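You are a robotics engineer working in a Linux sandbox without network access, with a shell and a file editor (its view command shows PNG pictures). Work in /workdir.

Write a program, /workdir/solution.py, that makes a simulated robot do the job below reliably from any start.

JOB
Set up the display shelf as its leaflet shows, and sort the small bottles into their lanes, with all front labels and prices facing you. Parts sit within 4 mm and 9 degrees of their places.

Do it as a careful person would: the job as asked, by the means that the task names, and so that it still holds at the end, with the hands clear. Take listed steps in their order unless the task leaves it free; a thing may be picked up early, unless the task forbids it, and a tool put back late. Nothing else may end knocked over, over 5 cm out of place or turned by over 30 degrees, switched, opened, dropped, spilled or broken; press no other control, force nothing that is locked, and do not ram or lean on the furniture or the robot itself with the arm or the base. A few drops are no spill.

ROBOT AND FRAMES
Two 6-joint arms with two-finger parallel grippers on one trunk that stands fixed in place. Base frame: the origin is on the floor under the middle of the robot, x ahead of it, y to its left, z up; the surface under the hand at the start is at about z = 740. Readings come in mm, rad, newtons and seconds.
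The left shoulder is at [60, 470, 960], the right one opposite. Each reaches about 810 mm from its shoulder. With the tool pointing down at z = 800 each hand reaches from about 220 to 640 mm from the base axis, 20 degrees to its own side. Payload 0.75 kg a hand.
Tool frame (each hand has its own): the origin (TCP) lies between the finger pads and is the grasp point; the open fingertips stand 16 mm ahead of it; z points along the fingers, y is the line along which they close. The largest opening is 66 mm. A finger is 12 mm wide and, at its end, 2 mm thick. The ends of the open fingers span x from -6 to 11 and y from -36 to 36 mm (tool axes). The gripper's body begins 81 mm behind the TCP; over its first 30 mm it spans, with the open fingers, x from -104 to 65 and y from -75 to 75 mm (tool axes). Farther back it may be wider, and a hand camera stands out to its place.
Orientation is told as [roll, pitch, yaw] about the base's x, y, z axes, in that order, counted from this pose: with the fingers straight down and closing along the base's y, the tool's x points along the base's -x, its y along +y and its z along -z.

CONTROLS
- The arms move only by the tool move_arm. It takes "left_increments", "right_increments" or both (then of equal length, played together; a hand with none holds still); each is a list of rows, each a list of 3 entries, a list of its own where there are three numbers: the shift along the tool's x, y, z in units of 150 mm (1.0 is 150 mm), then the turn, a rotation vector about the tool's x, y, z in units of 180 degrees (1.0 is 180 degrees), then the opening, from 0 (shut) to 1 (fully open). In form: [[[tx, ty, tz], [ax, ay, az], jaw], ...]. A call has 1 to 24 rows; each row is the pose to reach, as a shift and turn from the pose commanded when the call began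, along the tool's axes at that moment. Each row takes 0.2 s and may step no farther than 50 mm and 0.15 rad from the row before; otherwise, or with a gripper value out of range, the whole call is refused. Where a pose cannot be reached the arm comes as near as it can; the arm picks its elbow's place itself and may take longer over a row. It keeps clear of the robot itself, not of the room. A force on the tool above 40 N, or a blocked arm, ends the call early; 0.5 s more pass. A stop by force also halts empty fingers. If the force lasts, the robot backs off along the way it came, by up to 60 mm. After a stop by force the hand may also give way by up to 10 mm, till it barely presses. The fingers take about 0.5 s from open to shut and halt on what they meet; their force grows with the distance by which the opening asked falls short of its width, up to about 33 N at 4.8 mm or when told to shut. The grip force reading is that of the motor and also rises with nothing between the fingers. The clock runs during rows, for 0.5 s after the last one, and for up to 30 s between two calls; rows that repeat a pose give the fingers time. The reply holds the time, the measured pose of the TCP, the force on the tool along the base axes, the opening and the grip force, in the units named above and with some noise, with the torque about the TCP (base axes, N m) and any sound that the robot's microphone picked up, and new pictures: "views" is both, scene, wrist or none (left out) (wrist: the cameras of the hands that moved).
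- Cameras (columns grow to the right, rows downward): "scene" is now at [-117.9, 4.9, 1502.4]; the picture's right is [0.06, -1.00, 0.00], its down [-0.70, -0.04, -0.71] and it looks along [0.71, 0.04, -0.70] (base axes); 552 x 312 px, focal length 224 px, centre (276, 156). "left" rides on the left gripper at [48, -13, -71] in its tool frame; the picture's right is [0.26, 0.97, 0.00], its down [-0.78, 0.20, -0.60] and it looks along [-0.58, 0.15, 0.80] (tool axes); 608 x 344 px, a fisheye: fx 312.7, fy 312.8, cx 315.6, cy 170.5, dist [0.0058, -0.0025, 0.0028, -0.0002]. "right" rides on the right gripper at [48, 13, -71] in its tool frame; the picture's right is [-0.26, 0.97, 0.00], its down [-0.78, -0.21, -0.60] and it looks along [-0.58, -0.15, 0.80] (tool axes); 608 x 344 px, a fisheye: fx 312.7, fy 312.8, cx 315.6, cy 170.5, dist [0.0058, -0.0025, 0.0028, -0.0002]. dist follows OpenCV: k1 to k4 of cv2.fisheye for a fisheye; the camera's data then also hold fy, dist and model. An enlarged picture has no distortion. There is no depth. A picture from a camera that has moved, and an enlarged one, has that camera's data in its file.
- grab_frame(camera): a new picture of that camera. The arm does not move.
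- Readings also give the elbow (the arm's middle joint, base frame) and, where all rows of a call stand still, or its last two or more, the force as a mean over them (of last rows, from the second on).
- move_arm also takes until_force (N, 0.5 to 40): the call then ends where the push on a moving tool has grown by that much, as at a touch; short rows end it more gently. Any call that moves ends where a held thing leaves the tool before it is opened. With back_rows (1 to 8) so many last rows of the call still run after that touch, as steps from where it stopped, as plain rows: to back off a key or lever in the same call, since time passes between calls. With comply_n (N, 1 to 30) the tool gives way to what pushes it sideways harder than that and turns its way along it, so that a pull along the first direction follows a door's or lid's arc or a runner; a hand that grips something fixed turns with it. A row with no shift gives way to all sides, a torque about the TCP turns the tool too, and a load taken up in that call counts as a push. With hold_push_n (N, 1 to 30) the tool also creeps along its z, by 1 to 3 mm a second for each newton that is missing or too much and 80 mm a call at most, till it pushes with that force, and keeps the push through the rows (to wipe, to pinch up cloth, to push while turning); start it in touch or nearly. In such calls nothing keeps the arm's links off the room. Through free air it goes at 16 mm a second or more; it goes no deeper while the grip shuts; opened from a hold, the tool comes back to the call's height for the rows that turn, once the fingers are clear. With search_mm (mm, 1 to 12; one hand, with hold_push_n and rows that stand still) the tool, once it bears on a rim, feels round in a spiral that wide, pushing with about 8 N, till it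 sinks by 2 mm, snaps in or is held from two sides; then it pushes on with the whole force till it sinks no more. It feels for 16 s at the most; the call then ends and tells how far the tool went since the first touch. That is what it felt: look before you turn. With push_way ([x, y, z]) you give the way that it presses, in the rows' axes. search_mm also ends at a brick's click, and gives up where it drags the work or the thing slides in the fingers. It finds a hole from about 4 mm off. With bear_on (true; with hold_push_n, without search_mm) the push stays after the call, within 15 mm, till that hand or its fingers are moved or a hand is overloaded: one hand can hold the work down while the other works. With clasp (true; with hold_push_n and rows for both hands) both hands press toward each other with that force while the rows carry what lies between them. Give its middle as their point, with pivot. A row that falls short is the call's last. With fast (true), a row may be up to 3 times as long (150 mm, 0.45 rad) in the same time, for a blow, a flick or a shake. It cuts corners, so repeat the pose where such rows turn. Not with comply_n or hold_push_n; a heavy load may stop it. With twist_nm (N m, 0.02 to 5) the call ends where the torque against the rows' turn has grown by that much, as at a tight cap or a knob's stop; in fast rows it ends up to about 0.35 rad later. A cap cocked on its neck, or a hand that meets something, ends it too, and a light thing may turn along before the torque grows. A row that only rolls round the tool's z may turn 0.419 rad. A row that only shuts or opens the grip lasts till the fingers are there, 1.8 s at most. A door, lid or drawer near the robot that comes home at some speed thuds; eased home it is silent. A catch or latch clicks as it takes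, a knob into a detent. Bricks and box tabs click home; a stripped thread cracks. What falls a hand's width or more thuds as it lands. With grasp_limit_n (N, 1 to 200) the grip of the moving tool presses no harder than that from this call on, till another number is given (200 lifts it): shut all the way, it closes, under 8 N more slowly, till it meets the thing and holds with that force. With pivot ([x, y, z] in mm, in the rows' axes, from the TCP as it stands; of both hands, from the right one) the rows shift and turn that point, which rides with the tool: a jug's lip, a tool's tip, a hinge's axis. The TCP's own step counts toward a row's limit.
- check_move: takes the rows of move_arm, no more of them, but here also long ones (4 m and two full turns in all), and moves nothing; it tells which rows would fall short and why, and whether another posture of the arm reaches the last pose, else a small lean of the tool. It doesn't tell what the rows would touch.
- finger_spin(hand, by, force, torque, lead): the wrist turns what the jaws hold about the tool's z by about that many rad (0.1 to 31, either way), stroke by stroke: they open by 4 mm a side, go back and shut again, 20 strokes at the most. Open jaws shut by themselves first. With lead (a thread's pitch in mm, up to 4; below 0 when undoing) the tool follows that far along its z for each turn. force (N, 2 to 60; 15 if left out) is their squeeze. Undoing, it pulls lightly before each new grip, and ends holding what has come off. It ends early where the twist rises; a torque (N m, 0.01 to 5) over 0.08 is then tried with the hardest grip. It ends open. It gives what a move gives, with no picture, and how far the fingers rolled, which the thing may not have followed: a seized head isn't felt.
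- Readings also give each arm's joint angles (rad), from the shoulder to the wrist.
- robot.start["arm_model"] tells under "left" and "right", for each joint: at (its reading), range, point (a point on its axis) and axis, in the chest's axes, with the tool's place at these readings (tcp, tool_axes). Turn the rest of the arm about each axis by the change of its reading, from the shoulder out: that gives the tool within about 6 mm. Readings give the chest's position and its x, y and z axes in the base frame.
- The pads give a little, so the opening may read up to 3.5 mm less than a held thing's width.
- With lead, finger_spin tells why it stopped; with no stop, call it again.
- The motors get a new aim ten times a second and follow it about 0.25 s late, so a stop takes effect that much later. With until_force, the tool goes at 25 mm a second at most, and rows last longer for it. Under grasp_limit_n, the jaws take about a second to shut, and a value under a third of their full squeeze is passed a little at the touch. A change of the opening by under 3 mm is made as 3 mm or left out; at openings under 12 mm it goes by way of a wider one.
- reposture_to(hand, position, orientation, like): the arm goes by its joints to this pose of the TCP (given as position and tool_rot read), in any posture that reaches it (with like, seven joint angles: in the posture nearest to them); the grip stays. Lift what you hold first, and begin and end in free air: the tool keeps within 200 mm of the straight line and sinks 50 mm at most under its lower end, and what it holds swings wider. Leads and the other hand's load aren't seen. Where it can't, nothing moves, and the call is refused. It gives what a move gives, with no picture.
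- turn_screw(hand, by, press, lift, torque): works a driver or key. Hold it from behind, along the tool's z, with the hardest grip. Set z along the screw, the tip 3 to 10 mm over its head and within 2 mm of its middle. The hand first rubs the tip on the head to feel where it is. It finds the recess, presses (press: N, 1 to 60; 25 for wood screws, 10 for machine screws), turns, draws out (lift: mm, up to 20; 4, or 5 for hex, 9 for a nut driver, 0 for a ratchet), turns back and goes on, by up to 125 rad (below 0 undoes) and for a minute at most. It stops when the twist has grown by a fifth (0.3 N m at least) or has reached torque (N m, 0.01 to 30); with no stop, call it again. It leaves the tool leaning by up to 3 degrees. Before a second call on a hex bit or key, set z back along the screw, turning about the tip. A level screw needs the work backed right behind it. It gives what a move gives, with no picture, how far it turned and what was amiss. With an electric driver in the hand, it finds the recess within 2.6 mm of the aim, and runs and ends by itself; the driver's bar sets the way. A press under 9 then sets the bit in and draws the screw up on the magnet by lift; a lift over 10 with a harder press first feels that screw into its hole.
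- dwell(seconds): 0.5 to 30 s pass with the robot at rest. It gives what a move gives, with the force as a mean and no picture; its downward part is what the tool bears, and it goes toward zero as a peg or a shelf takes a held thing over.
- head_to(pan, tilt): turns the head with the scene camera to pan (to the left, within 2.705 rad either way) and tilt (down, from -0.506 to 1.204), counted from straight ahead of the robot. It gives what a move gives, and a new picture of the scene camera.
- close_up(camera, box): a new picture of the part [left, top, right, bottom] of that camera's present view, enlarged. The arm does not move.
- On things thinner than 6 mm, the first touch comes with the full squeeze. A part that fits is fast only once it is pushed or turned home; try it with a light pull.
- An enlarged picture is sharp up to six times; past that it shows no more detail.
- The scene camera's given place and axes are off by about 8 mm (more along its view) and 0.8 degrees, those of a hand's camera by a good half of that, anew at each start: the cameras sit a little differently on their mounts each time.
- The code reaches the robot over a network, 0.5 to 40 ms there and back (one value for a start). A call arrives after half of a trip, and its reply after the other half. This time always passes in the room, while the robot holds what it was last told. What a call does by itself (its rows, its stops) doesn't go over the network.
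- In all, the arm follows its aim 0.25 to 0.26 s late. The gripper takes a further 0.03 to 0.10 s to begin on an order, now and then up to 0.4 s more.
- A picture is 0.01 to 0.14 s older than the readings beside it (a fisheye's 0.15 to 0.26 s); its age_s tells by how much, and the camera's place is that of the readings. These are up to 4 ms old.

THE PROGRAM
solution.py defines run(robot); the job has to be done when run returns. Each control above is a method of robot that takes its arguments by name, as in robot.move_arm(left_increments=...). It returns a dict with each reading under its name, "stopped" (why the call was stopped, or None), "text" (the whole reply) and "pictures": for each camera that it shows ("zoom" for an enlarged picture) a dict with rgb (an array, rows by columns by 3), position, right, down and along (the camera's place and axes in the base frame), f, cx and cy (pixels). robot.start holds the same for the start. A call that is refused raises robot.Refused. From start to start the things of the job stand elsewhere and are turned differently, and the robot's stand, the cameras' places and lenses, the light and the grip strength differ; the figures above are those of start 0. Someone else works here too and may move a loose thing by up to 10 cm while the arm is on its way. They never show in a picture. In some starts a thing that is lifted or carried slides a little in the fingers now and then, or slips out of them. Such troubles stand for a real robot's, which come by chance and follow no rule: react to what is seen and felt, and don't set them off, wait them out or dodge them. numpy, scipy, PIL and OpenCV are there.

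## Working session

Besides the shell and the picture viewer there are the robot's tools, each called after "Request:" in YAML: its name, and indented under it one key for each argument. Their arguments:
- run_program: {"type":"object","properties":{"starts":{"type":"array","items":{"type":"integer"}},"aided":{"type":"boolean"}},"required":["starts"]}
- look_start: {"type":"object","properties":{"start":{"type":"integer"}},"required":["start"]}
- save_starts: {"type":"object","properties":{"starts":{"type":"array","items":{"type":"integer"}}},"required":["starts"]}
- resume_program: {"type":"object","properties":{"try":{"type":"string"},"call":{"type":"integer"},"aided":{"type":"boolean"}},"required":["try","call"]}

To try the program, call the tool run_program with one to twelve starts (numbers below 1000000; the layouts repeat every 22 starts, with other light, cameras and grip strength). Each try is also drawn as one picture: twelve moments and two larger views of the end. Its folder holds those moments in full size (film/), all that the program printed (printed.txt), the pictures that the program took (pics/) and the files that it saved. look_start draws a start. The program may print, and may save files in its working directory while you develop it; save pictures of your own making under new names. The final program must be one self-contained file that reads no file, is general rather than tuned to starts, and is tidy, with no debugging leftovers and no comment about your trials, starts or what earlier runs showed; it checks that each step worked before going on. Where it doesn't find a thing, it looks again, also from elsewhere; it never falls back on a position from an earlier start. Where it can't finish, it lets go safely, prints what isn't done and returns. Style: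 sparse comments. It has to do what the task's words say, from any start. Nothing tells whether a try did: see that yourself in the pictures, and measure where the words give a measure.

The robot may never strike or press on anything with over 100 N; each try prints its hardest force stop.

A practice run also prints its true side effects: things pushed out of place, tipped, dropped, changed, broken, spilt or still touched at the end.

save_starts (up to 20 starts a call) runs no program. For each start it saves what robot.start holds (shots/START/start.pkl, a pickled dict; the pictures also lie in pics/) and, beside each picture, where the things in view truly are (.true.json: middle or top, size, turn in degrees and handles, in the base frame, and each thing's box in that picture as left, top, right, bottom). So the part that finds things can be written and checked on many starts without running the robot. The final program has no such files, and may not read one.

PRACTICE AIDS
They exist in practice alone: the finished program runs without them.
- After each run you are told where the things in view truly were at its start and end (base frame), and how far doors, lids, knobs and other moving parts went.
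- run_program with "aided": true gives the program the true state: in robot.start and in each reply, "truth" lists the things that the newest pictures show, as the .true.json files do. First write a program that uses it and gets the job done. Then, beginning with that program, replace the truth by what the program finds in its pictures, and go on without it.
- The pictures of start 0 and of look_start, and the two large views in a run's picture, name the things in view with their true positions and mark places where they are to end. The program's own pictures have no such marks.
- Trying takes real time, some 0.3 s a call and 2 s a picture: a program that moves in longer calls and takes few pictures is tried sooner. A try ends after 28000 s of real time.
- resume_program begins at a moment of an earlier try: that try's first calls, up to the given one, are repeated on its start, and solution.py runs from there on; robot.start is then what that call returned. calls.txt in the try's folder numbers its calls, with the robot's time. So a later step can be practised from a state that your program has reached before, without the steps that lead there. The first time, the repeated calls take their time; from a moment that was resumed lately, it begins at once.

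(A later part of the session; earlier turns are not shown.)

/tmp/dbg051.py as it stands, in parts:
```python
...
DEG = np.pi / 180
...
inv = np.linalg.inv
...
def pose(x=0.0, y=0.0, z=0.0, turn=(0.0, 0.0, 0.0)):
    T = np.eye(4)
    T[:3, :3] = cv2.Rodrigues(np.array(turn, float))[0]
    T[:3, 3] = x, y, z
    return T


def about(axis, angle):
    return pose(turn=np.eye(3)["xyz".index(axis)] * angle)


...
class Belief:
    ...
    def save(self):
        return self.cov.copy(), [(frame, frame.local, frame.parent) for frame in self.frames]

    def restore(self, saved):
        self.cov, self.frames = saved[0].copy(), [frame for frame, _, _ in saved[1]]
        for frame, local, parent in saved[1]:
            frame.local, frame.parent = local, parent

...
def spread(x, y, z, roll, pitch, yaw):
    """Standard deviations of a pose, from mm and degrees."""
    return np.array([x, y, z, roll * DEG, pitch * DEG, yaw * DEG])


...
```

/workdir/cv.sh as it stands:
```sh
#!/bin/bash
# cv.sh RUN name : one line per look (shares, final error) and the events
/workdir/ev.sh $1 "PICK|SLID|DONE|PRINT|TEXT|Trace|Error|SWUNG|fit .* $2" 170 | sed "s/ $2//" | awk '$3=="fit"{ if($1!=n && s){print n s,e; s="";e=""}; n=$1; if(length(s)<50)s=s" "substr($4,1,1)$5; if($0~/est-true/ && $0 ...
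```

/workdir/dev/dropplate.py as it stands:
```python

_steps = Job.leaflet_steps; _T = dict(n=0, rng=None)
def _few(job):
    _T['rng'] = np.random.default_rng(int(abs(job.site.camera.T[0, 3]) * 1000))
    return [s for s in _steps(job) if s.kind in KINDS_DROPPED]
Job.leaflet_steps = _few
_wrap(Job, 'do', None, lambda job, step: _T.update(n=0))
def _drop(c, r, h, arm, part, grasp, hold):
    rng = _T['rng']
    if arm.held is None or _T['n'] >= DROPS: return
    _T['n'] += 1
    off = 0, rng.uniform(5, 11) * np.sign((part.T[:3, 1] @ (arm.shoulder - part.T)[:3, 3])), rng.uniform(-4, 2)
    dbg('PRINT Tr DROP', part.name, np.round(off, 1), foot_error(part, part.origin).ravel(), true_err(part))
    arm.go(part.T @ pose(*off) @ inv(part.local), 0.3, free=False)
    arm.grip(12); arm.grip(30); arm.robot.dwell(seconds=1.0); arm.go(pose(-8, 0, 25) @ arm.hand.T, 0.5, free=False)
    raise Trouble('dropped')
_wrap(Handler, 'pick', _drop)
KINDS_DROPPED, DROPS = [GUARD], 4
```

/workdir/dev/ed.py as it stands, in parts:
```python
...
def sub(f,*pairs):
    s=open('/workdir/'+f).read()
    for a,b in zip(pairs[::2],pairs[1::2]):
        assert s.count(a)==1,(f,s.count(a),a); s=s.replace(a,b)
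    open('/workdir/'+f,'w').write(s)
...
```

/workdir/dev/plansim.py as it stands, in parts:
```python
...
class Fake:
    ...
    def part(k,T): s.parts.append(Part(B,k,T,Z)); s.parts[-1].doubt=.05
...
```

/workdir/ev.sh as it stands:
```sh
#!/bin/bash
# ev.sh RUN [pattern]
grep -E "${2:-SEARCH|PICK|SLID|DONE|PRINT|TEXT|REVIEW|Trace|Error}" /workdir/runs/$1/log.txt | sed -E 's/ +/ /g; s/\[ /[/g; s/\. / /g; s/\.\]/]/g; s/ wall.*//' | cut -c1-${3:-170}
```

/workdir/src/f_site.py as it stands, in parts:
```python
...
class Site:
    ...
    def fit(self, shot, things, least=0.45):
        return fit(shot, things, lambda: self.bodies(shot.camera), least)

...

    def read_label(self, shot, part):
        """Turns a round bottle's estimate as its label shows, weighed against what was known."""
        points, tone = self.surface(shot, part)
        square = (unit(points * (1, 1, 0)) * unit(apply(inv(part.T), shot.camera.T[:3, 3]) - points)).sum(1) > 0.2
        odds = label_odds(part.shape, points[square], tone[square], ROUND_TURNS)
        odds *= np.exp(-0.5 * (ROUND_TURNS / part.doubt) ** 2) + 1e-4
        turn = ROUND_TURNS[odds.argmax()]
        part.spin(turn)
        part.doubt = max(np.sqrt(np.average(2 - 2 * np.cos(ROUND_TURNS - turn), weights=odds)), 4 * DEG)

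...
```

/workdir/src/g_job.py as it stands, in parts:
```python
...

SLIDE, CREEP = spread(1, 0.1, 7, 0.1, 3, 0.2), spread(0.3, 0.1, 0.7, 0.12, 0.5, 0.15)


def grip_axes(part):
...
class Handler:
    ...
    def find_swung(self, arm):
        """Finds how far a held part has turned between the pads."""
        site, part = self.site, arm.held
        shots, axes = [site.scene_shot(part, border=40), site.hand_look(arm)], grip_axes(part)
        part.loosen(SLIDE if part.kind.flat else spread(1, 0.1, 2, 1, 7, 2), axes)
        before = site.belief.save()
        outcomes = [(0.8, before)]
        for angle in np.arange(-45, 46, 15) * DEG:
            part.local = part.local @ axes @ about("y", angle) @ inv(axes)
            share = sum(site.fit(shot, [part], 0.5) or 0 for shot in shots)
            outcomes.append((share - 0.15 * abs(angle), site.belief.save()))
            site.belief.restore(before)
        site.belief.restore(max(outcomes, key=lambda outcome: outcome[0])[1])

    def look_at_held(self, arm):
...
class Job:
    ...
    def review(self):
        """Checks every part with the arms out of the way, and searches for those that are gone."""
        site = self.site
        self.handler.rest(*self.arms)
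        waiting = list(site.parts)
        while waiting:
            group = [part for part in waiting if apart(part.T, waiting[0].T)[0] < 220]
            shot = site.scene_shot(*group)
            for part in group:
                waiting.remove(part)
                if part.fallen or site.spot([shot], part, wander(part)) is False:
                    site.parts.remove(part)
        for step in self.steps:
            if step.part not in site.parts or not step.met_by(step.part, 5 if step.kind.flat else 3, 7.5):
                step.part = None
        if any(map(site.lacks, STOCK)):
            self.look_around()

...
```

```bash
cd /workdir; cat src/c_vision.py; cat src/b_models.py
```

```text
# ---------------------------------------------------------------- fitting models to pictures

def log_colour(rgb):
    return np.log(rgb + np.float32(14))


class Shot:
    """An enlarged picture, and the frame of the camera that took it."""

    def __init__(self, picture, camera):
        self.rgb = np.asarray(picture["rgb"], np.float32)
        self.f, self.centre = picture["f"], np.array([picture["cx"], picture["cy"]]) - 0.5
        self.size = np.array(self.rgb.shape[1::-1])
        self.camera, self.smooth = camera, cv2.GaussianBlur(self.rgb, (0, 0), 0.7)

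    def pixels(self, points):
        return points[..., :2] / np.maximum(points[..., 2:], 1.0) * self.f + self.centre

    def inside(self, pixels, margin=3):
        return ((pixels > margin) & (pixels < self.size - 1 - margin)).all(-1)

    def colours(self, pixels, image=None):
        image, flat = self.rgb if image is None else image, np.float32(pixels).reshape(1, -1, 2)
        found = [cv2.remap(image, flat[:, first:first + 30000], None, cv2.INTER_LINEAR, borderMode=cv2.BORDER_REPLICATE)
                 for first in range(0, flat.shape[1], 30000)]
        return np.hstack(found).reshape(*pixels.shape[:-1], 3)

    def cast(self, pixels, bodies):
        """What the models show at these pixels: depth, colour (nan if unknown) and the body's index."""
        eye = self.camera.T
        rays = np.c_[(pixels - self.centre) / self.f, np.ones(len(pixels))]
        depth = (TABLE_Z - 3 - eye[2, 3]) / np.minimum(rays @ eye[2, :3], -0.01)
        on_table = (np.abs(apply(eye, rays * depth[:, None])[:, :2] - (470, 60)) < (310, 540)).all(1)
        colour = np.where(on_table[:, None], np.array(WOOD, float), np.nan)
        owner = np.full(len(pixels), -1)
        u, v = pixels.T
        for index, (shape, T) in enumerate(bodies):
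            seen = inv(eye) @ T
            boxes = apply(seen, shape.boxes)
            flat = self.pixels(boxes)
            low, high = flat.min(1), flat.max(1)
            near = boxes[..., 2].min(1) < 1
            low[near], high[near] = -1e5, 1e5
            shown = np.flatnonzero((boxes[..., 2].max(1) > 1) & (high > 0).all(1) & (low < self.size).all(1))
            origin = inv(seen)[:3, 3]
            for k in shown:
                at = np.flatnonzero((u > low[k, 0]) & (u < high[k, 0]) & (v > low[k, 1]) & (v < high[k, 1]))
                if not len(at):
                    continue
                normals, offsets, paint = shape.solids[k]
                slope = rays[at] @ (seen[:3, :3] @ normals.T) + 1e-12
                reach = (offsets - normals @ origin) / slope
                entries = np.where(slope < 0, reach, -1e9)
                entry = entries.max(1)
                hit = (entry < np.where(slope > 0, reach, 1e9).min(1)) & (entry > 12) & (entry < depth[at])
                at = at[hit]
                depth[at], owner[at] = entry[hit], index
                colour[at] = np.nan if paint is None else paint
                if shape.patches:
                    colour[at] = shape.printed(origin + rays[at] @ seen[:3, :3] * depth[at, None], paint)
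                rise = (normals @ T[2, :3])[entries[hit].argmax(1)]
                colour[at] *= (0.64 + np.maximum(0.36 * rise, 0.2 * rise))[:, None]
        return depth, colour, owner

    def surface(self, bodies):
        """Points of the first body, in its own axes, that show clear of its outline, and their log colours."""
        shape, T = bodies[0]
        seen = inv(self.camera.T) @ T
        box = self.pixels(apply(seen, shape.corners)).clip(0, self.size - 1)
        step, scale = np.ptp(box, axis=0).max() / 120 + 0.01, self.f / norm(seen[:3, 3])
        grid = np.stack(np.meshgrid(*(np.arange(a, b + step, step) for a, b in zip(box.min(0), box.max(0)))), -1)
        depth, _, owner = (a.reshape(*grid.shape[:2], -1) for a in self.cast(grid.reshape(-1, 2), bodies))
        shown = distance_transform_edt(np.pad(owner[..., 0] == 0, 1))[1:-1, 1:-1] * step > 2 * scale
        points = apply(inv(seen), np.dstack([(grid - self.centre) / self.f * depth, depth]))
        colours = self.colours(grid, cv2.GaussianBlur(self.rgb, (0, 0), max(0.6 * scale, 0.5)))
        return points[shown], log_colour(colours[shown])


class Outline:
    """Points on the visible edges of some bodies, with the change of colour expected across each."""

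    def __init__(self, shot, targets, bodies, gap=5.0, most=900):
        self.shot, self.bodies, parts = shot, bodies, []
        self.shades = np.unique(np.float32([-1, 1]) * min(shape.shading for shape, _ in targets))[:, None, None]
        for index, (shape, T) in enumerate(targets):
            seen = inv(shot.camera.T) @ T
            ends, faces = apply(seen, shape.edges[:, :2]), shape.edges[:, 2:] @ seen[:3, :3].T
            facing = (faces * ends.mean(1, keepdims=True)).sum(2) < 0
            ends = ends[((facing[:, 0] != facing[:, 1]) | (shape.creases & facing[:, 0])) & (ends[..., 2].max(1) > 15)]
            length = np.minimum(norm(np.diff(shot.pixels(ends), axis=1)[:, 0], axis=1), 900)
            count = np.where(length > 2 * gap, 2 * (length / 2 / gap) ** 0.7, length / gap)
            count = np.diff(np.floor(np.r_[0, np.cumsum(count)])).astype(int)
            edge = np.repeat(np.arange(len(ends)), count)
            share = (np.arange(len(edge)) - (np.cumsum(count) - count)[edge] + 0.7) / (count[edge] + 0.4)
            along = ends[edge, 1] - ends[edge, 0]
            parts.append(np.c_[ends[edge, 0] + along * share[:, None], unit(along), np.full(len(edge), index)])
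        rows = np.vstack(parts)
        rows = rows[(rows[:, 2] > 15) & shot.inside(shot.pixels(rows[:, :3]))]
        rows = rows[np.random.default_rng(0).permutation(len(rows))[:3 * most]]
        self.points, self.target = rows[:, :3], rows[:, 6].astype(int)
        self.pixels = shot.pixels(self.points)
        self.normals = unit(shot.pixels(self.points + rows[:, 3:6]) - self.pixels) @ [[0, 1], [-1, 0]]
        self.change, nearest = self.expected(0.8, slice(None))
        depth = self.points[:, 2]
        keep = np.flatnonzero((norm(self.change, axis=1) > 0.22) & (nearest > depth - 5 - 6 * depth / shot.f))[:most]
        for field in ("points", "target", "pixels", "normals", "change"):
            setattr(self, field, getattr(self, field)[keep])

    def expected(self, width, some):
        pixels, sides = np.tile(self.pixels[some], (2, 1)), np.vstack([self.normals[some], -self.normals[some]])
        depth, colour, _ = self.shot.cast(pixels + sides * width, self.bodies)
        unknown = np.isnan(colour[:, 0])
        if unknown.any():
            colour[unknown] = self.shot.colours((pixels + sides * (width + 8))[unknown], self.shot.smooth)
        tone = log_colour(colour).reshape(2, -1, 3)
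        return (tone[0] - tone[1]) * ~unknown.reshape(2, -1, 1).all(0), depth.reshape(2, -1).min(0)

    def motion(self, twists):
        """The points' shifts in the camera's axes for each direction of the state."""
        own = twists[self.target]
        return own[:, :3] + np.cross(own[:, 3:], self.points[:, :, None], axis=1)

    def across(self, motion):
        """The same, as pixels across the edges."""
        rays = self.points[:, :2] / self.points[:, 2:]
        flat = (motion[:, :2] - rays[:, :, None] * motion[:, 2:]) * (self.shot.f / self.points[:, 2, None, None])
        return (flat * self.normals[:, :, None]).sum(1)

    def search(self, motion):
        """Coarse-to-fine random search of the prior; gives some good, distinct states."""
        rng, some = np.random.default_rng(1), slice(0, 260)
        across = self.across(motion)
        power = across.T @ across / len(across)
        width = np.clip(np.sqrt(np.trace(power)) / 2.5, 1.5, 20)
        states = rng.normal(size=(2500 if width > 3 else 600, len(power))) * 1.2
        states[0] = 0
        tone = log_colour(self.shot.rgb)
        points, motion = self.points[some].astype(np.float32), motion[some].astype(np.float32)
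        while True:
            image = cv2.GaussianBlur(tone, (0, 0), width * 0.5)
            change = self.expected(width, some)[0] if width > 1.5 else self.change[some]
            gauge = (change / (norm(change, axis=1, keepdims=True) ** 2 + 0.1)).astype(np.float32)
            side = self.normals[some] * width
            scatter = np.linalg.cholesky(inv(2 * np.eye(len(power)) + power / (0.6 * width) ** 2))
            for scale in (1.0, 0.6, 0.6):
                shifts = (states.astype(np.float32) @ motion.reshape(-1, len(power)).T).reshape(len(states), -1, 3)
                pixels = self.shot.pixels(points + shifts)
                step = self.shot.colours(pixels + side, image) - self.shot.colours(pixels - side, image)
                match = np.tanh(2 * np.einsum("knc,nc->kn", step, gauge)).sum(1)
                score = match / max((norm(change, axis=1) > 0.2).sum(), 30) - 0.003 * (states ** 2).sum(1)
                best = distinct(states[np.argsort(-score)[:200]], power, 0.5 * width, 24)
                parents = best[(len(best) * rng.random(500) ** 2).astype(int)]
                states = np.vstack([best, parents + scale * rng.normal(size=parents.shape) @ scatter.T])
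            if width <= 1.5:
                return distinct(best, power, 1.5, 4)
            width = max(width / 2, 1.5)

    def measure(self, pixels, reach):
        """The offset across each edge, from these pixels to the picture's edge, and how clear that is."""
        steps = np.arange(-reach - 2, reach + 2.01, 0.5)
        strip = self.shot.colours(pixels[:, None] + self.normals[:, None] * steps[:, None], self.shot.smooth)
        changes = self.change + self.shades
        lines = (strip * (unit(changes) / (strip.mean(1) + 14))[:, :, None]).sum(3)
        slope = (lines[..., 4:] - lines[..., :-4]).max(0)
        left, mid, right = slope[:, :-2], slope[:, 1:-1], slope[:, 2:]
        clarity = np.clip((mid - 0.025) / (0.22 * norm(changes, axis=2).min(0).clip(0.22, 1.5)[:, None]), 0, None)
        merit = np.where((mid >= left) & (mid > right), clarity / (1 + clarity), 0)
        merit *= np.exp(-0.5 * (steps[3:-3] / reach) ** 2)
        at = np.arange(len(pixels)), merit.argmax(1)
        fine = 0.25 * (right[at] - left[at]) / np.maximum(2 * mid[at] - left[at] - right[at], 1e-6)
        weight = np.minimum(clarity[at], 1) * (merit[at] > 0.15) * self.shot.inside(pixels)
        return steps[3:-3][at[1]] + np.clip(fine, -0.25, 0.25), weight

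    def refine(self, motion, state, prior, slack, reaches):
        """Robust least squares from a state; gives it, its information and each point's agreement."""
        across = self.across(motion)
        noise = np.hypot(0.35, slack[self.target] * self.shot.f / self.points[:, 2])
        worth = np.minimum(40 / np.bincount(self.target)[self.target], 0.35) / noise ** 2
        for reach in reaches:
            offset, weight = self.measure(self.shot.pixels(self.points + motion @ state), reach)
            aim = offset + across @ state
            for tolerance in (reach, reach / 2, reach / 4):
                agree = weight / (1 + ((aim - across @ state) / np.maximum(tolerance, 2 * noise)) ** 2) ** 2
                weighted = across.T * agree * worth
                information = np.eye(len(state)) + weighted @ across
                state = np.linalg.solve(information, weighted @ aim + prior)
        return state, information, weight * np.exp(-0.5 * ((aim - across @ state) / (0.6 + 1.5 * noise)) ** 2)


def distinct(states, power, gap, most):
    spots = states @ np.linalg.cholesky(power + 1e-9 * np.eye(len(power)))
    free, chosen = np.ones(len(states), bool), []
    while free.any() and len(chosen) < most:
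        chosen.append(free.argmax())
        free &= norm(spots - spots[chosen[-1]], axis=1) > gap
    return states[chosen]


def fit(shot, things, bodies, least):
    """Fits things to a picture and, if that share of their edges agrees, takes it into the estimate.

    bodies() lists all that may show. Gives the share that agrees, less a toll for a surprising fit,
    or None if too little is in view.
    """
    belief, camera = shot.camera.belief, shot.camera
    scale = np.array([1, 1, 1, 200, 200, 200])[:, None]
    rows = np.array([adjoint(inv(camera.T)) @ (thing.jacobian() - camera.jacobian()) for thing in things])
    basis = belief.basis(np.vstack(rows * scale))
    twists, slack = rows @ basis, np.array([thing.shape.slack for thing in things])
    before = [frame.local for frame in belief.frames]
    total, share = np.zeros(basis.shape[1]), None
    for lap in range(3):
        outline = Outline(shot, [(thing.shape, thing.T) for thing in things], bodies())
        if len(outline.points) < 14 or not len(total):
            share = None
            break
        motion = outline.motion(twists)
        starts = [0 * total] + ([] if lap else list(outline.search(motion)))
        tries = [outline.refine(motion, start, -total, slack, (3, 2) if lap else (4, 2.5)) for start in starts]
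        step, information, agree = max(tries, key=lambda t: t[2].mean() - 0.003 * ((t[0] + total) ** 2).sum())
        belief.shift(basis @ step)
        total, share = total + step, agree.mean()
        if lap and np.abs(outline.across(motion) @ step).mean() < 0.5:
            break
    if share is not None and share >= least:
        belief.cov -= basis @ (np.eye(len(total)) - inv(information)) @ basis.T
    else:
        for frame, local in zip(belief.frames, before):
            frame.local = local
    return share and share - np.clip(0.003 * (total @ total - len(total)), 0, 0.15)


def unshaded(values, points, level=0.0):
    """Values at points of a surface, less their mean and their smooth trend; level keeps some of the mean."""
    trends = np.c_[np.ones(len(points)), (points - points.mean(0)) / 20]
    return values - values @ trends @ inv(trends.T @ trends + len(points) * np.diag([level, 0.1, 0.1, 0.1])) @ trends.T


def colour_misfit(shape, points, tone):
    low = points[:, 2] < 118
    if low.sum() < 30:
        return 0.3
    misses = tone[low] - log_colour(shape.printed(points[low], shape.lofts[0][1]))
    misses += (unshaded(misses.mean(1), points[low], 0.03) - misses.mean(1))[:, None]
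    return np.log1p((misses ** 2).mean(1) / 0.1).mean()


def label_odds(shape, points, tone, turns):
    """How likely each further turn of a round bottle is, by the lettering round it."""
    band = (points[:, 2] > shape.patches[0][2] + 2.5) & (points[:, 2] < shape.patches[0][3] - 3)
    points, cells = points[band], len(np.unique(points[band] // 5, axis=0))
    if cells < 15:
        return np.ones(len(turns))
    seen = unshaded(tone[band].mean(1), points)
    wanted = [log_colour(shape.printed(apply(about("z", -turn), points), BLACK)).mean(1) for turn in turns]
    wanted = unshaded(np.array(wanted), points)
    gain = np.clip(wanted @ seen / ((wanted ** 2).sum(1) + 1e-9), 0.6, 1.4)
    misfits = ((seen - gain[:, None] * wanted) ** 2).mean(1) + 0.002
    return (misfits.min() / misfits) ** (cells / 6)


# ---------------------------------------------------------------- models of the things
# A thing's own axes: origin under its middle, front toward -x, y to the left, z up.
# The shelf's origin lies on the table under the middle of the guard's slot.

WOOD, CARD, SLATE, WHITE = (150, 116, 86), (146, 112, 80), (84, 92, 106), (228, 224, 222)
GREY, GLASS, RED, BLACK, INK = (150, 150, 152), (196, 200, 206), (196, 44, 42), (4, 4, 4), (70, 70, 76)
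TEAL, AMBER, MINT, SOOT = (20, 120, 130), (225, 150, 20), (180, 220, 200), (62, 70, 64)
CREAM, STEEL, PURPLE, GREEN, BROWN = (240, 212, 175), (80, 92, 94), (135, 80, 190), (105, 130, 55), (85, 62, 48)

LANE, DECK, STAND_FLOOR, TRAY_FLOOR, SLOT_DEPTH = 78.0, 16.6, 8.1, 4.0, 12.0
LANES = LANE * np.array([1.5, 0.5, -0.5, -1.5])
TICKET_X, DIVIDER_X, BOTTLE_XS = -25.0, 86.8, (134.7, 86.8, 38.9)
PADS = np.array([3.6, 0, 7])  # the middle of the finger pads, in the tool's axes
DOWN = about("y", np.pi)


def pocket(x, y, width, length, floor, colour):
    """A slot along y with a lead-in; width and length are halves of its inside."""
    top, wall, bevel = floor + SLOT_DEPTH - 0.1, 3.15, 1.25
    return moved(paired("x", block(width, width + wall, -length - wall, length + wall, floor, top, colour,
                                   (bevel, 0, 0, 0, 3)))
                 + paired("y", block(-width, width, length, length + wall, floor, top, colour, (0, 0, bevel, 0, 3))),
                 x, y)


def shelf_shape():
    lofts = [block(-34.6, 173.3, -167.4, 167.4, 1.1, DECK, SLATE),
             block(168.1, 171.6, -154.1, 154.1, DECK, 51.1, SLATE)]
    lofts += paired("y", block(9.2, 171.6, 154.1, 157.8, DECK, 51.1, SLATE),
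                    block(-2.5, 2.5, 162.0, 166.2, DECK, 42.5, WHITE, (0, 0, 1.85, 0, 3)),
                    *paired("x", block(2.5, 9.1, 154.0, 166.2, DECK, 42.5, WHITE, (1.85, 0, 0, 0, 3))))
    lofts += paired("x", block(2.5, 5.65, -154.0, 154.0, DECK, 24.5, WHITE, (1.4, 0, 0, 0, 2.5)))
    for y in LANES:
        lofts += pocket(TICKET_X, y, 2.45, 32.55, DECK, WHITE)
        right, left = (-154.1 if y < -LANE else y - 36.55), (154.1 if y > LANE else y + 36.55)
        bevel = (0, 0, 1.4 * (y > -LANE), 1.4 * (y < LANE), 2.5)
        lofts += [block(x0, x1, right, left, DECK, 28.5, WHITE, bevel) for x0, x1 in ((6.1, 15.1), (158.8, 168.1))]
    return Shape(*lofts)


def stand_shape(depth, width, kinds, slots):
    lofts = [block(-depth, depth, -width, width, 0, STAND_FLOOR, GREY)]
    for x, y in slots:
        lofts += pocket(x, y, 3.0, kinds[0].shape.high[1] + 1, STAND_FLOOR, GREY)
    return Shape(*lofts, slack=0.3)


def tray_shape(depth=81.0, width=134.0, height=24.0):
    return Shape(block(-depth, depth, -width, width, 0, TRAY_FLOOR, CARD),
                 *paired("x", block(depth - 3, depth, -width, width, 0, height, CARD)),
                 *paired("y", block(-depth, depth, width - 3, width, 0, height, CARD)), slack=1.0)


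def leaflet_shape():
    """The page with its plan of the lanes and its top row of drawings."""
    drawing = [[(x, y, z) for y, z in ((196, 208), (174, 240), (104, 224), (122, 194))] for x in (-0.2, 0)]
    lofts = [block(0, 2, -210, 210, 0, 297, WHITE), block(-0.2, 0, -155, -46, 12, 80, INK), (drawing, INK)]
    for y in (-100, -200.5, -301):
        lofts += moved([(drawing, GREY)], 0, y)
    return Shape(*((apply(LEAFLET_PAGE, rings), colour) for rings, colour in lofts), slack=1.5)


def slab(length, height, low_radius, top_radius, colour):
    outline = []
    for k, radius in enumerate((low_radius, low_radius, top_radius, top_radius)):
        y, z = (length / 2 - radius) * (1, -1, -1, 1)[k], (radius, height - radius)[k > 1]
        for angle in -np.pi / 2 * (k + np.linspace(0, 1, 2 + int(radius ** 0.6))):
            outline.append((y + radius * np.cos(angle), z + radius * np.sin(angle)))
    return [[(x, y, z) for y, z in outline] for x in (-2, 2)], colour


def turned(colour, *sections):
    """A loft through sections: (z, radius) or (z, half depth, half width, y of the middle, squareness)."""
    angles = np.arange(20) * np.pi / 10
    rings = []
    for z, depth, *rest in sections:
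        width, middle, power = rest or (depth, 0, 2)
        x, y = np.cos(angles), np.sin(angles)
        size = (np.abs(x) ** power + np.abs(y) ** power) ** (-1 / power)
        rings.append(np.c_[depth * x * size, middle + width * y * size, np.full(len(x), z)])
    return rings, colour


@functools.lru_cache(maxsize=64)
def finger_shape(opening):
    y = opening / 2
    tip, waist = rect(-1.4, 8.7, y - 0.1, y + 0.9, 15.8), rect(-16.0, 17.05, y + 3.9, y + 20.05, -26.05)
    root = [waist, rect(-27, 32, y + 6, y + 26, -44), rect(-29, 34, y + 7, y + 30, -54),
            rect(-22, 28, y + 7, y + 30, -76)]
    return Shape(*paired("y", ([tip, waist], BLACK), (root, None)))


PALM = Shape(block(-24, 26, -78, 78, -102, -74), block(-36, 36, -36, 36, -225, -102), block(36, 66, -28, 28, -100, -66),
             ([rect(-116, -58, -24, 24, -102), rect(-116, -30, -24, 24, -124), rect(-80, -30, -24, 24, -148)], None))
LINK = Shape(block(-45, 45, -40, 40, -35, 335))
PLATFORM = Shape(block(-60, 180, -760, 760, 0, 92, INK), *paired("y", block(-10, 130, 400, 540, 92, 200)), slack=2.0)
SHELF, TRAY = shelf_shape(), tray_shape()
LEAFLET_PAGE = pose(z=6) @ about("y", 28.5 * DEG)
PLAN_LANES, PLAN_ROWS = (-62.5, -88, -113.5, -139), (36, 51.5, 67)
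LEAFLET = leaflet_shape()


@dataclass(eq=False)
class Kind:
    """A sort of part: how it looks, the hand's poses for taking it, and the holds that these end in."""
    name: str
    shape: Shape
    grasps: np.ndarray
    holds: np.ndarray
    costs: np.ndarray
    thickness: float
    mass: float
    reversible: bool = False
    cap: np.ndarray = None
    origin: tuple = (0, 0)

    @property
    def flat(self):
        return self.cap is None

    @property
    def round(self):
        return abs(self.shape.high[0] - self.shape.high[1]) < 1


def plate(name, outline, mass, offsets, depths, most_lean=12, reversible=False):
    """Plates are pinched from the top edge. A hand that leans out of their plane first tips them in their slot."""
    shape, grasps, holds, costs = Shape(outline, slack=0.25, shading=0.6), [], [], []
    leans = [(lean, pose(z=6) @ about("y", np.clip(lean, -9, 9) * DEG) @ pose(z=-6), lean - np.clip(lean, -9, 9))
             for lean in range(-most_lean, most_lean + 1, 3)]
    for offset, depth, tilt, spin in itertools.product(offsets, depths, range(-70, 71, 10), (-90, 90)):
        spot = pose(0, offset, shape.high[2] - depth)
        tool = about("x", tilt * DEG) @ about("z", spin * DEG) @ DOWN @ pose(*-PADS)
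        for lean, tipped, rest in leans:
            grasps.append(tipped @ spot @ about("y", rest * DEG) @ tool)
            holds.append(spot @ tool)
            costs.append(norm([offset / 70, tilt / 55, lean / 8]) ** 2 + abs(lean) / 8 + (max(depths) - depth) / 6)
    return Kind(name, shape, np.array(grasps), np.array(holds), np.array(costs), 4.0, mass, reversible)


def cap_grasps(cap, turns):
    return pose(*cap) @ [about("z", spin * DEG) @ about("y", -tilt * DEG) for spin, tilt in turns] @ DOWN @ pose(*-PADS)


def bottle(name, origin, cap, thickness, lofts, labels, lettering, spins=range(0, 360, 15)):
    """Bottles are held by the cap, with the tool spun round it and tilted. The origin is told from the middle."""
    turns = np.array(list(itertools.product(spins, (-35, -20, 0, 15, 28, 38, 46, 54, 62, 70))))
    grasps = cap_grasps(cap, turns)
    shape = Shape(*lofts, labels=labels, lettering=lettering, slack=0.4, shading=0.3)
    return Kind(name, shape, grasps, grasps, (turns[:, 1] / 50) ** 2, thickness, 0.22, False, np.array(cap), origin)


DIVIDER = plate("divider", slab(160, 55, 2, 14.5, RED), 0.04, (-50, -25, 0, 25, 50), (12, 24), reversible=True)
GUARD = plate("front guard", slab(322, 40, 0.5, 0.5, GLASS), 0.06, (-132, *range(-112, 113, 28), 132), (10, 15), 24,
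              reversible=True)
TICKETS = [plate(name + " ticket", slab(64, 46, 0.5, 0.5, colour), 0.015, (-18, 0, 18), (11, 18))
           for name, colour in (("toilet cleaner", (35, 115, 120)), ("bathroom cleaner", (205, 140, 40)),
                                ("bleach", (150, 205, 155)), ("floor cleaner", (225, 212, 188)))]
STANDS = {"divider stand": (44.8, 95.3, [DIVIDER] * 3, [(-34, 0), (0, 0), (34, 0)]),
          "ticket stand": (44.6, 94.9, TICKETS, list(itertools.product((-24, 24), (-48, 48)))),
          "guard stand": (25.0, 174.4, [GUARD], [(0, 0)])}
```

```bash
cd /workdir/dev; python3 - <<'EOF'
from ed import *
sub('src/f_site.py', '''    def read_label(self, shot, part):
''', '''    def best_move(self, shots, part, moves):
        """Moves a part's estimate by that one of some moves after which it fits best, less the move's toll."""
        before = self.belief.save()
        outcomes = [(0.4 * len(shots), before)]
        for move, toll in moves:
            part.local = part.local @ move
            outcomes.append((sum(self.fit(shot, [part], 0.5) or 0 for shot in shots) - toll, self.belief.save()))
            self.belief.restore(before)
        self.belief.restore(max(outcomes, key=lambda outcome: outcome[0])[1])

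    def read_label(self, shot, part):
''')
sub('src/g_job.py', '''        """Finds how far a held part has turned between the pads."""''', '''        """Finds how far a held part has turned between the pads, or a plate has slid along them."""''',
'''        before = site.belief.save()
        outcomes = [(0.8, before)]
        for angle in np.arange(-45, 46, 15) * DEG:
            part.local = part.local @ axes @ about("y", angle) @ inv(axes)
            share = sum(site.fit(shot, [part], 0.5) or 0 for shot in shots)
            outcomes.append((share - 0.15 * abs(angle), site.belief.save()))
            site.belief.restore(before)
        site.belief.restore(max(outcomes, key=lambda outcome: outcome[0])[1])
''', '''        turns = [(axes @ about("y", angle) @ inv(axes), 0.15 * abs(angle)) for angle in np.arange(-45, 46, 15) * DEG]
        site.best_move(shots, part, turns + (LENGTHWISE if part.kind.flat else []))
''',
'''SLIDE, CREEP = spread(1, 0.1, 7, 0.1, 3, 0.2), spread(0.3, 0.1, 0.7, 0.12, 0.5, 0.15)
''', '''SLIDE, CREEP = spread(1, 0.1, 7, 0.1, 3, 0.2), spread(0.3, 0.1, 0.7, 0.12, 0.5, 0.15)
LENGTHWISE = [(pose(y=y), 0.001 * abs(y)) for y in range(-25, 26, 5)]
''',
'''                waiting.remove(part)
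                if part.fallen or''', '''                waiting.remove(part)
                if part.crooked:
                    site.best_move([shot], part, LENGTHWISE)
                if part.fallen or''')
EOF
cd /workdir; sed -i 's/\[GUARD\], 4/[GUARD], 3/' dev/dropplate.py; ./build.sh dev/debug.py dev/dropplate.py; cat dev/ed.py
```

```text
2303 solution.py
import sys
def sub(f,*pairs):
    s=open('/workdir/'+f).read()
    for a,b in zip(pairs[::2],pairs[1::2]):
        assert s.count(a)==1,(f,s.count(a),a); s=s.replace(a,b)
    open('/workdir/'+f,'w').write(s)
def cut(f,a,b,new):
    s=open('/workdir/'+f).read(); i=s.index(a); j=s.index(b,i+1) if b else len(s)
    open('/workdir/'+f,'w').write(s[:i]+new+s[j:])
```

Request:
run_program:
  starts: [7,4,9]
  aided: true

```text
start 7: the program ran to its end; ended at 141 s after 118 calls; force stops 0; side effects: none; picture: runs/057_start7/film.png
truly, at the start (base frame, mm): lane divider middle [386.0, 389.0, 775.0], turned -96.0 degrees; lane divider middle [420.0, 385.0, 775.0], turned -96.0 degrees; lane divider middle [454.0, 382.0, 775.0], turned -96.0 degrees; front guard middle [641.0, 58.0, 768.0], turned -86.0 degrees; toilet cleaner ticket middle [359.0, -310.0, 771.0], turned -115.0 degrees; bathroom cleaner ticket middle [355.0, -203.0, 771.0], turned -115.0 degrees; bleach ticket middle [315.0, -290.0, 771.0], turned -115.0 degrees; floor cleaner ticket middle [398.0, -223.0, 771.0], turned -115.0 degrees; small bleach bottle middle [541.0, 516.0, 837.0], turned 56.0 degrees; small toilet cleaner bottle middle [549.0, 429.0, 829.0], turned -76.0 degrees; small floor cleaner bottle middle [558.0, 341.0, 829.0], turned 88.0 degrees; small bathroom cleaner bottle middle [619.0,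 524.0, 829.0], turned -98.0 degrees; small toilet cleaner bottle middle [628.0, 435.0, 829.0], turned 111.0 degrees; small bleach bottle middle [636.0, 348.0, 837.0], turned -154.0 degrees; small bathroom cleaner bottle middle [539.0, -180.0, 829.0], turned 96.0 degrees; small floor cleaner bottle middle [539.0, -268.0, 829.0], turned -100.0 degrees
truly, at the end (base frame, mm): lane divider middle [386.0, 389.0, 775.0], turned -96.0 degrees; lane divider middle [420.0, 385.0, 775.0], turned -96.0 degrees; lane divider middle [454.0, 382.0, 775.0], turned -96.0 degrees; front guard middle [675.0, 70.0, 748.0], turned -89.0 degrees; toilet cleaner ticket middle [359.0, -310.0, 771.0], turned -115.0 degrees; bathroom cleaner ticket middle [355.0, -203.0, 771.0], turned -115.0 degrees; bleach ticket middle [315.0, -290.0, 771.0], turned -115.0 degrees; floor cleaner ticket middle [398.0, -223.0, 771.0], turned -115.0 degrees; small bleach bottle middle [541.0, 516.0, 837.0], turned 56.0 degrees; small toilet cleaner bottle middle [549.0, 429.0, 829.0], turned -76.0 degrees; small floor cleaner bottle middle [558.0, 341.0, 829.0], turned 88.0 degrees; small bathroom cleaner bottle middle [619.0, 524.0, 829.0], turned -98.0 degrees; small toilet cleaner bottle middle [628.0, 435.0, 829.0], turned 111.0 degrees; small bleach bottle middle [636.0, 348.0, 837.0], turned -154.0 degrees; small bathroom cleaner bottle middle [539.0, -180.0, 829.0], turned 96.0 degrees; small floor cleaner bottle middle [539.0, -268.0, 829.0], turned -100.0 degrees
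Stopped: the front guard does not get in its slot.
Not done: the front guard in its slot.

start 4: the program ran to its end; ended at 283 s after 206 calls; force stops 0; side effects: none; picture: runs/057_start4/film.png
truly, at the start (base frame, mm): lane divider middle [359.0, 380.0, 775.0], turned -93.0 degrees; lane divider middle [393.0, 378.0, 775.0], turned -93.0 degrees; lane divider middle [427.0, 377.0, 775.0], turned -93.0 degrees; front guard middle [642.0, 86.0, 768.0], turned -84.0 degrees; toilet cleaner ticket middle [386.0, -265.0, 771.0], turned -75.0 degrees; bathroom cleaner ticket middle [315.0, -185.0, 771.0], turned -75.0 degrees; bleach ticket middle [340.0, -278.0, 771.0], turned -75.0 degrees; floor cleaner ticket middle [361.0, -173.0, 771.0], turned -75.0 degrees; small bleach bottle middle [537.0, 521.0, 837.0], turned 49.0 degrees; small toilet cleaner bottle middle [535.0, 435.0, 829.0], turned -83.0 degrees; small floor cleaner bottle middle [534.0, 345.0, 829.0], turned 81.0 degrees; small bathroom cleaner bottle middle [615.0, 520.0, 829.0], turned -105.0 degrees; small toilet cleaner bottle middle [614.0, 431.0, 829.0], turned 104.0 degrees; small bleach bottle middle [612.0, 344.0, 837.0], turned -161.0 degrees; small bathroom cleaner bottle middle [540.0, -191.0, 829.0], turned 98.0 degrees; small floor cleaner bottle middle [543.0, -279.0, 829.0], turned -98.0 degrees
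truly, at the end (base frame, mm): lane divider middle [359.0, 380.0, 775.0], turned -93.0 degrees; lane divider middle [393.0, 378.0, 775.0], turned -93.0 degrees; lane divider middle [427.0, 377.0, 775.0], turned -93.0 degrees; front guard middle [408.0, 65.0, 776.0], turned -90.0 degrees; toilet cleaner ticket middle [386.0, -265.0, 771.0], turned -75.0 degrees; bathroom cleaner ticket middle [315.0, -185.0, 771.0], turned -75.0 degrees; bleach ticket middle [340.0, -278.0, 771.0], turned -75.0 degrees; floor cleaner ticket middle [361.0, -173.0, 771.0], turned -75.0 degrees; small bleach bottle middle [537.0, 521.0, 837.0], turned 49.0 degrees; small toilet cleaner bottle middle [535.0, 435.0, 829.0], turned -83.0 degrees; small floor cleaner bottle middle [534.0, 345.0, 829.0], turned 81.0 degrees; small bathroom cleaner bottle middle [615.0, 520.0, 829.0], turned -105.0 degrees; small toilet cleaner bottle middle [614.0, 431.0, 829.0], turned 104.0 degrees; small bleach bottle middle [612.0, 344.0, 837.0], turned -161.0 degrees; small bathroom cleaner bottle middle [540.0, -191.0, 829.0], turned 98.0 degrees; small floor cleaner bottle middle [543.0, -279.0, 829.0], turned -98.0 degrees
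The display is set up.

start 9: the program ran to its end; ended at 262 s after 192 calls; force stops 0; side effects: none; picture: runs/057_start9/film.png
truly, at the start (base frame, mm): lane divider middle [299.0, 365.0, 775.0], turned -77.0 degrees; lane divider middle [332.0, 373.0, 775.0], turned -77.0 degrees; lane divider middle [365.0, 381.0, 775.0], turned -77.0 degrees; front guard middle [652.0, 99.0, 768.0], turned -92.0 degrees; toilet cleaner ticket middle [435.0, -320.0, 771.0], turned -86.0 degrees; bathroom cleaner ticket middle [381.0, -227.0, 771.0], turned -86.0 degrees; bleach ticket middle [387.0, -323.0, 771.0], turned -86.0 degrees; floor cleaner ticket middle [429.0, -224.0, 771.0], turned -86.0 degrees; small bleach bottle middle [557.0, 515.0, 837.0], turned 52.0 degrees; small toilet cleaner bottle middle [559.0, 428.0, 829.0], turned -80.0 degrees; small floor cleaner bottle middle [562.0, 339.0, 829.0], turned 84.0 degrees; small bathroom cleaner bottle middle [635.0, 517.0, 829.0], turned -102.0 degrees; small toilet cleaner bottle middle [638.0, 428.0, 829.0], turned 107.0 degrees; small bleach bottle middle [640.0, 341.0, 837.0], turned -158.0 degrees; small bathroom cleaner bottle middle [553.0, -181.0, 829.0], turned 95.0 degrees; small floor cleaner bottle middle [551.0, -269.0, 829.0], turned -101.0 degrees
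truly, at the end (base frame, mm): lane divider middle [299.0, 365.0, 775.0], turned -77.0 degrees; lane divider middle [332.0, 373.0, 775.0], turned -77.0 degrees; lane divider middle [365.0, 381.0, 775.0], turned -77.0 degrees; front guard middle [408.0, 64.0, 776.0], turned -90.0 degrees; toilet cleaner ticket middle [435.0, -320.0, 771.0], turned -86.0 degrees; bathroom cleaner ticket middle [381.0, -227.0, 771.0], turned -86.0 degrees; bleach ticket middle [387.0, -323.0, 771.0], turned -86.0 degrees; floor cleaner ticket middle [429.0, -224.0, 771.0], turned -86.0 degrees; small bleach bottle middle [557.0, 515.0, 837.0], turned 52.0 degrees; small toilet cleaner bottle middle [559.0, 428.0, 829.0], turned -80.0 degrees; small floor cleaner bottle middle [562.0, 339.0, 829.0], turned 84.0 degrees; small bathroom cleaner bottle middle [635.0, 517.0, 829.0], turned -102.0 degrees; small toilet cleaner bottle middle [638.0, 428.0, 829.0], turned 107.0 degrees; small bleach bottle middle [639.0, 341.0, 837.0], turned -159.0 degrees; small bathroom cleaner bottle middle [553.0, -181.0, 829.0], turned 95.0 degrees; small floor cleaner bottle middle [551.0, -269.0, 829.0], turned -101.0 degrees
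The display is set up.
```

```bash
cd /workdir; ./cv.sh 057_start7 "front guard" | head -60; echo; ./cv.sh 057_start4 "front guard" | grep -v '^\[[0-9]* *$' | head -70
```

```text
[45 s.95 e [-.6 -9.5 .1] yaw -0 tilt 0/0
[64 85] PICK left [641 49 748 0 -0 4] at [-4 63 34] room .08
[71 s.97 l.98 e [-.6 -9.1 .2] yaw -0 tilt 1/0
[78 s.97 l.94 e [.1 -8.7 -.2] yaw -1 tilt 11/11
[78 110] PRINT Tr DROP [0 9.2 1.5] [5.3 -.2 31.4 7 -.2 32.9] est-true [.1 -8.7 -.2] yaw -1 tilt 11/11
[83 117] PRINT Trouble: dropped.
[94 s.74 s.75 s.73 s.82 s.81 s.11 s.84 s.13 s.87 
[94 130] PRINT Trouble: no can be brought in its slot.
[98 s.84 s.87 s.84 s.88 s.88 s.9 s.89 s.8 s.81 
[98 130] PRINT Trouble: no can be brought in its slot.
[102 s.82 s.87 s.84 s.89 s.89 s.87 s.9 s.82 s.81 e [-21.9 -8.2 8.4] yaw 3 tilt 48/102
[102 130] PRINT Trouble: no can be brought in its slot.
[106 s.88 s.85 s.89 s.9 s.88 s.89 s.81 s.81 s.78 e [-21.3 -8.4 7.8] yaw 3 tilt 49/102
[106 130] PRINT Trouble: no can be brought in its slot.
[110 s.88 s.86 s.88 s.9 s.88 s.9 s.8 s.81 s.8 e [-21.5 -8.4 7.9] yaw 3 tilt 49/102
[110 130] PRINT Trouble: no can be brought in its slot.
[114 s.89 s.87 s.9 s.89 s.88 s.9 s.81 s.81 s.79 e [-21.1 -8.3 7.6] yaw 3 tilt 50/102
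[114 130] PRINT Trouble: no can be brought in its slot.
[118 s.89 s.86 s.92 s.92 s.88 s.91 s.81 s.82 s.79 e [-21.3 -8.4 7.8] yaw 3 tilt 49/102
[118 130] PRINT Trouble: no can be brought in its slot.
[118 130] PRINT Stopped: the does not get in its slot.
[118 130] PRINT Not done: the in its slot.

[46 s.96 e [-2.3 -1.6 .1] yaw -1 tilt 1/0
[65 86] PICK left [641 76 748 0 -1 5] at [-4 63 34] room .06
[72 s.95 l.9 e [-1.1 -1.1 .1] yaw -1 tilt 1/0
[78 s.91 l.83 s.92 l.82 e [-1.6 -1.5 -.5] yaw -1 tilt 9/9
[78 110] PRINT Tr DROP [0 1.1 -2.6] [.8 0 25 .1 .1 24.6] est-true [-1.6 -1.4 -.3] yaw -1 tilt 9/9
[83 118] PRINT Trouble: dropped.
[94 s.86 s.87 s.9 s.92 s.87 s.94 s.93 s.93 s.94 e [-.5 -9.7 -3.9] yaw -1 tilt 5/12
[94 132] PICK left [638 86 750 2 -5 5] at [-3 56 38] room .10
[99 s.97 l.81 s.95 l.85 e [-3.4 -10 -1.4] yaw -0 tilt 5/12
[109 s.94 l.98 e [-.6 -1.3 -1 ] yaw -1 tilt 12/11
[109 155] PRINT Tr DROP [0 1.6 .7] [-4.9 11.3 4.4 1.9 11.7 26.3] est-true [-.6 -1.3 -1 ] yaw -1 tilt 12/11
[114 163] PRINT Trouble: dropped.
[125 s.81 s.8 s.85 s.84 s.85 s.93 s.94 s.95 s.95 e [.4 -9.9 -1 ] yaw -1 tilt 2/2
[125 177] PICK left [638 97 753 2 -2 5] at [-3 56 38] room .07
[130 s.95 l.79 s.95 l.86 e [3.8 -9.1 -4.8] yaw -1 tilt 2/2
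[143 s.92 l.65 s.92 l.86 e [.7 -9.1 -1.7] yaw -1 tilt 5/5
[143 205] SLID [.4 -1.3 4.1 -.2 .1 -.5]
[143 205] PRINT Tr DROP [0 6.3 -3 ] [.3 22.1 34 -3.2 22.2 26.5] est-true [.7 -9.1 -1.7] yaw -1 tilt 5/5
[148 213] PRINT Trouble: dropped.
[159 s.82 s.83 s.86 s.86 s.9 s.86 s.87 s.96 s.96 e [.5 -9.7 -1.4] yaw -1 tilt 8/12
[159 227] PICK left [639 102 753 1 8 5] at [-6 84 37] room .11
[164 s.95 l.86 s.95 l.89 e [2.3 -9.4 -3.4] yaw -0 tilt 10/12
[171 s.77 l.98 s.77 l.99 e [.6 -9.7 -2.4] yaw -0 tilt 5/5
[174 s.89 l.95 s.89 l.96 e [.2 -1.4 -2.3] yaw -1 tilt 5/5
[177 s.94 l.88 s.95 l.9 e [-1.4 -8.1 .1] yaw 0 tilt 1/1
[182 s.97 l.96 e [-1.9 -8.3 -.2] yaw -0 tilt 0/1
[186 s.94 l.98 e [-1.5 -7.8 -.6] yaw -0 tilt 0/0
[190 s.95 l.97 e [-2.3 -8 -.4] yaw -0 tilt 0/1
[194 s.96 l.79 s.96 l.76 e [-1.5 -8.2 -.5] yaw -0 tilt 0/1
[199 s.96 l.94 e [-2 -8.1 .4] yaw -1 tilt 0/0
[199 274] DONE [0 -.1 -.1 -0 .2 -0 ] est-true [-2 -8.1 .4] yaw -1 tilt 0/0
[206 s.96 e [-2.2 -8.1 .4] yaw -1 tilt 0/0
[206 281] PRINT The display is set up.
```

```bash
cd /workdir; diff -r src039 src | grep -v '^[0-9]' | cut -c1-150 | head -190
```

```text
diff -r src039/d_kin.py src/d_kin.py
< UPPER_ARM, FOREARM, TOOL, ELBOW_CRANK = 305.9, 300.0, 199.7, 0.1958
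---
> UPPER_ARM, FOREARM, TOOL, ELBOW_CRANK, LEAST_BEND = 305.9, 300.0, 199.7, 0.1958, 0.28
<         self.low[2], self.low[4] = ELBOW_CRANK + 0.28, 0.15
---
>         self.low[2], self.low[4] = ELBOW_CRANK + LEAST_BEND, 0.15
<     def inverse(self, tools):
<         """Joint angles for a stack of poses, with the elbow up and the wrist bent down."""
---
>     def inverse(self, tools, least_bend=0.0):
>         """Joint angles for a stack of poses, with the elbow up and the wrist bent down.
> 
>         Where the elbow would bend less than it may, the other joints make up for its stopping there.
>         """
<         bend = np.arccos(((out ** 2 + z ** 2 - UPPER_ARM ** 2 - FOREARM ** 2) / (2 * UPPER_ARM * FOREARM)).clip(-1, 1))
---
>         need = np.arccos(((out ** 2 + z ** 2 - UPPER_ARM ** 2 - FOREARM ** 2) / (2 * UPPER_ARM * FOREARM)).clip(-1, 1))
>         bend = np.maximum(need, least_bend)
<         return np.c_[self.sense * heading, upper - ELBOW_CRANK, bend + ELBOW_CRANK,
---
>         return np.c_[self.sense * heading, upper - ELBOW_CRANK, need + ELBOW_CRANK,
>     JOINT_STEPS = np.array([0.1, 0.08, 0.08, 0.14, 0.14, 0.14])
<         q = self.chain.inverse(inv(self.hand.base.T) @ poses @ inv(self.hand.local)) - self.hand.offsets
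---
>         tools, offsets = inv(self.hand.base.T) @ poses @ inv(self.hand.local), self.hand.offsets
>         q = self.chain.inverse(tools, LEAST_BEND + offsets[2]) - offsets
<         """One eased straight move. A move in free air also teaches how far each joint trails its command."""
<         start, before = self.hand.T, self.hand.q
---
>         """One eased straight move, slow where a joint has to turn much. In free air it teaches the joints' lag."""
>         start, before, shares = self.hand.T, self.hand.q, np.linspace(0, 1, 31)
<         span = max(distance / 38 / pace, angle / 0.125 / pace, np.abs(self.solve(goal[None])[0] - before).max() / 0.14)
---
>         turns = np.abs(np.diff(self.solve(between(start, goal, shares))[0], axis=0)) / self.JOINT_STEPS
>         least = max(distance / 38, angle / 0.125, 0.001) / pace / len(turns)
>         spans = np.cumsum(np.r_[0, np.maximum(turns.max(1).clip(0, 3), least)])
>         span = spans[-1]
<         path, room = self.solve(between(start, goal, np.cumsum(speeds) / speeds.sum()))
---
>         path, room = self.solve(between(start, goal, np.interp(np.cumsum(speeds) / speeds.sum(), spans / span, shares)))
>         if free and (self.hand.T - goal)[2, 3] > 15:
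>             raise Trouble(f"the {self.side} hand has landed on something")
diff -r src039/f_site.py src/f_site.py
<     """A loose thing of the job. Its doubt is how unsure the turn of a round one is."""
---
>     """A loose thing of the job. Its doubt is how unsure the turn of a round one is.
> 
>     A plate counts as crooked from its slipping out till it is gripped again.
>     """
<         self.kind, self.doubt, self.origin = kind, np.pi, None
---
>         self.kind, self.doubt, self.origin, self.crooked = kind, np.pi, None, False
<         return not isinstance(self.parent, Hand) and lean_of(self.T) > 16 * DEG
---
>         return not (self.kind.flat or isinstance(self.parent, Hand)) and lean_of(self.T) > 16 * DEG
>     def seat_under(self, part):
>         if not part.kind.flat:
>             return Seat(part.parent, part.local, TABLE_APPROACH, BOTTLE_PLAY)
>         seats = [seat.turned(angle) for seat in self.slots(part.kind) for angle in (0, np.pi)]
>         return min(seats, key=lambda seat: np.dot((1, 20), apart(seat.T, part.T)))
> 
> 
>     def best_move(self, shots, part, moves):
>         """Moves a part's estimate by that one of some moves after which it fits best, less the move's toll."""
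>         before = self.belief.save()
>         outcomes = [(0.4 * len(shots), before)]
>         for move, toll in moves:
>             part.local = part.local @ move
>             outcomes.append((sum(self.fit(shot, [part], 0.5) or 0 for shot in shots) - toll, self.belief.save()))
>             self.belief.restore(before)
>         self.belief.restore(max(outcomes, key=lambda outcome: outcome[0])[1])
diff -r src039/g_job.py src/g_job.py
> LENGTHWISE = [(pose(y=y), 0.001 * abs(y)) for y in range(-25, 26, 5)]
< def seat_under(part):
<     approach, play = (SLOT_APPROACH, SLOT_PLAY) if part.kind.flat else (TABLE_APPROACH, BOTTLE_PLAY)
<     return Seat(part.parent, part.local, approach, play)
< 
< 
<         return spread(0.3, 2, 2, 1.5, 0.7, 0.2)
---
>         return spread(2, 6, 4, 2, 12, 0.8) if part.crooked else spread(0.3, 2, 2, 1.5, 0.7, 0.2)
<         if self.misses(arm, part, wander(part) if part.fallen else spread(3, 3, 0.1, 0.1, 0.1, 4)):
---
>         if self.misses(arm, part, wander(part) if part.fallen or part.crooked else spread(3, 3, 0.1, 0.1, 0.1, 4)):
<         arm.held, part.origin = part, seat_under(part)
---
>         arm.held, part.origin, part.crooked = part, self.site.seat_under(part), False
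<         """Finds how far a held part has turned between the pads."""
---
>         """Finds how far a held part has turned between the pads, or a plate has slid along them."""
<         before = site.belief.save()
<         outcomes = [(0.8, before)]
<         for angle in np.arange(-45, 46, 15) * DEG:
<             part.local = part.local @ axes @ about("y", angle) @ inv(axes)
<             share = sum(site.fit(shot, [part], 0.5) or 0 for shot in shots)
<             outcomes.append((share - 0.15 * abs(angle), site.belief.save()))
<             site.belief.restore(before)
<         site.belief.restore(max(outcomes, key=lambda outcome: outcome[0])[1])
---
>         turns = [(axes @ about("y", angle) @ inv(axes), 0.15 * abs(angle)) for angle in np.arange(-45, 46, 15) * DEG]
>         site.best_move(shots, part, turns + (LENGTHWISE if part.kind.flat else []))
<             if (self.lower(arm, seat, shift) < allowed + 0.4 * min(attempt, 4)).all():
---
>             slack = min(attempt, 4) * np.array((0.4, 0.4, 0.7 if part.kind.flat else 0.4))
>             if (self.lower(arm, seat, shift) < allowed + slack).all():
>     @property
>     def stage(self):
>         return "bottles" if not self.kind.flat else "tickets" if self.kind in TICKETS else self.kind.name
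> 
<         return any(sits(part, seat, distance, degrees) for seat in both_ways(self.kind, [self.seat]))
---
>         seats = both_ways(self.kind, [self.seat])
>         return not part.crooked and any(sits(part, seat, distance, degrees) for seat in seats)
<                 self.do(self.pending()[0])
<                 if not self.pending():
---
>                 step = self.pending()[0]
>                 self.do(step)
>                 if all(other.stage != step.stage for other in self.pending()):
<         """Works on a step through its troubles; after every second one the part is gripped anew."""
---
>         """Works on a step through its troubles, unless an earlier step turns out to be undone.
> 
>         After every second trouble the part is gripped anew.
>         """
>                 if step is not self.pending()[0]:
>                     return
<                 self.site.parts.remove(part)
---
>                 self.lose(part)
>     def lose(self, part):
>         """A bottle that has slipped out is searched for anew; a plate is first looked for on the slot under it."""
>         if not part.kind.flat:
>             return self.site.parts.remove(part)
>         seat, part.crooked = self.site.seat_under(part), True
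>         part.reset(seat.local @ pose(z=4), wander(part), seat.holder)
> 
>                 if part.crooked:
>                     site.best_move([shot], part, LENGTHWISE)
```

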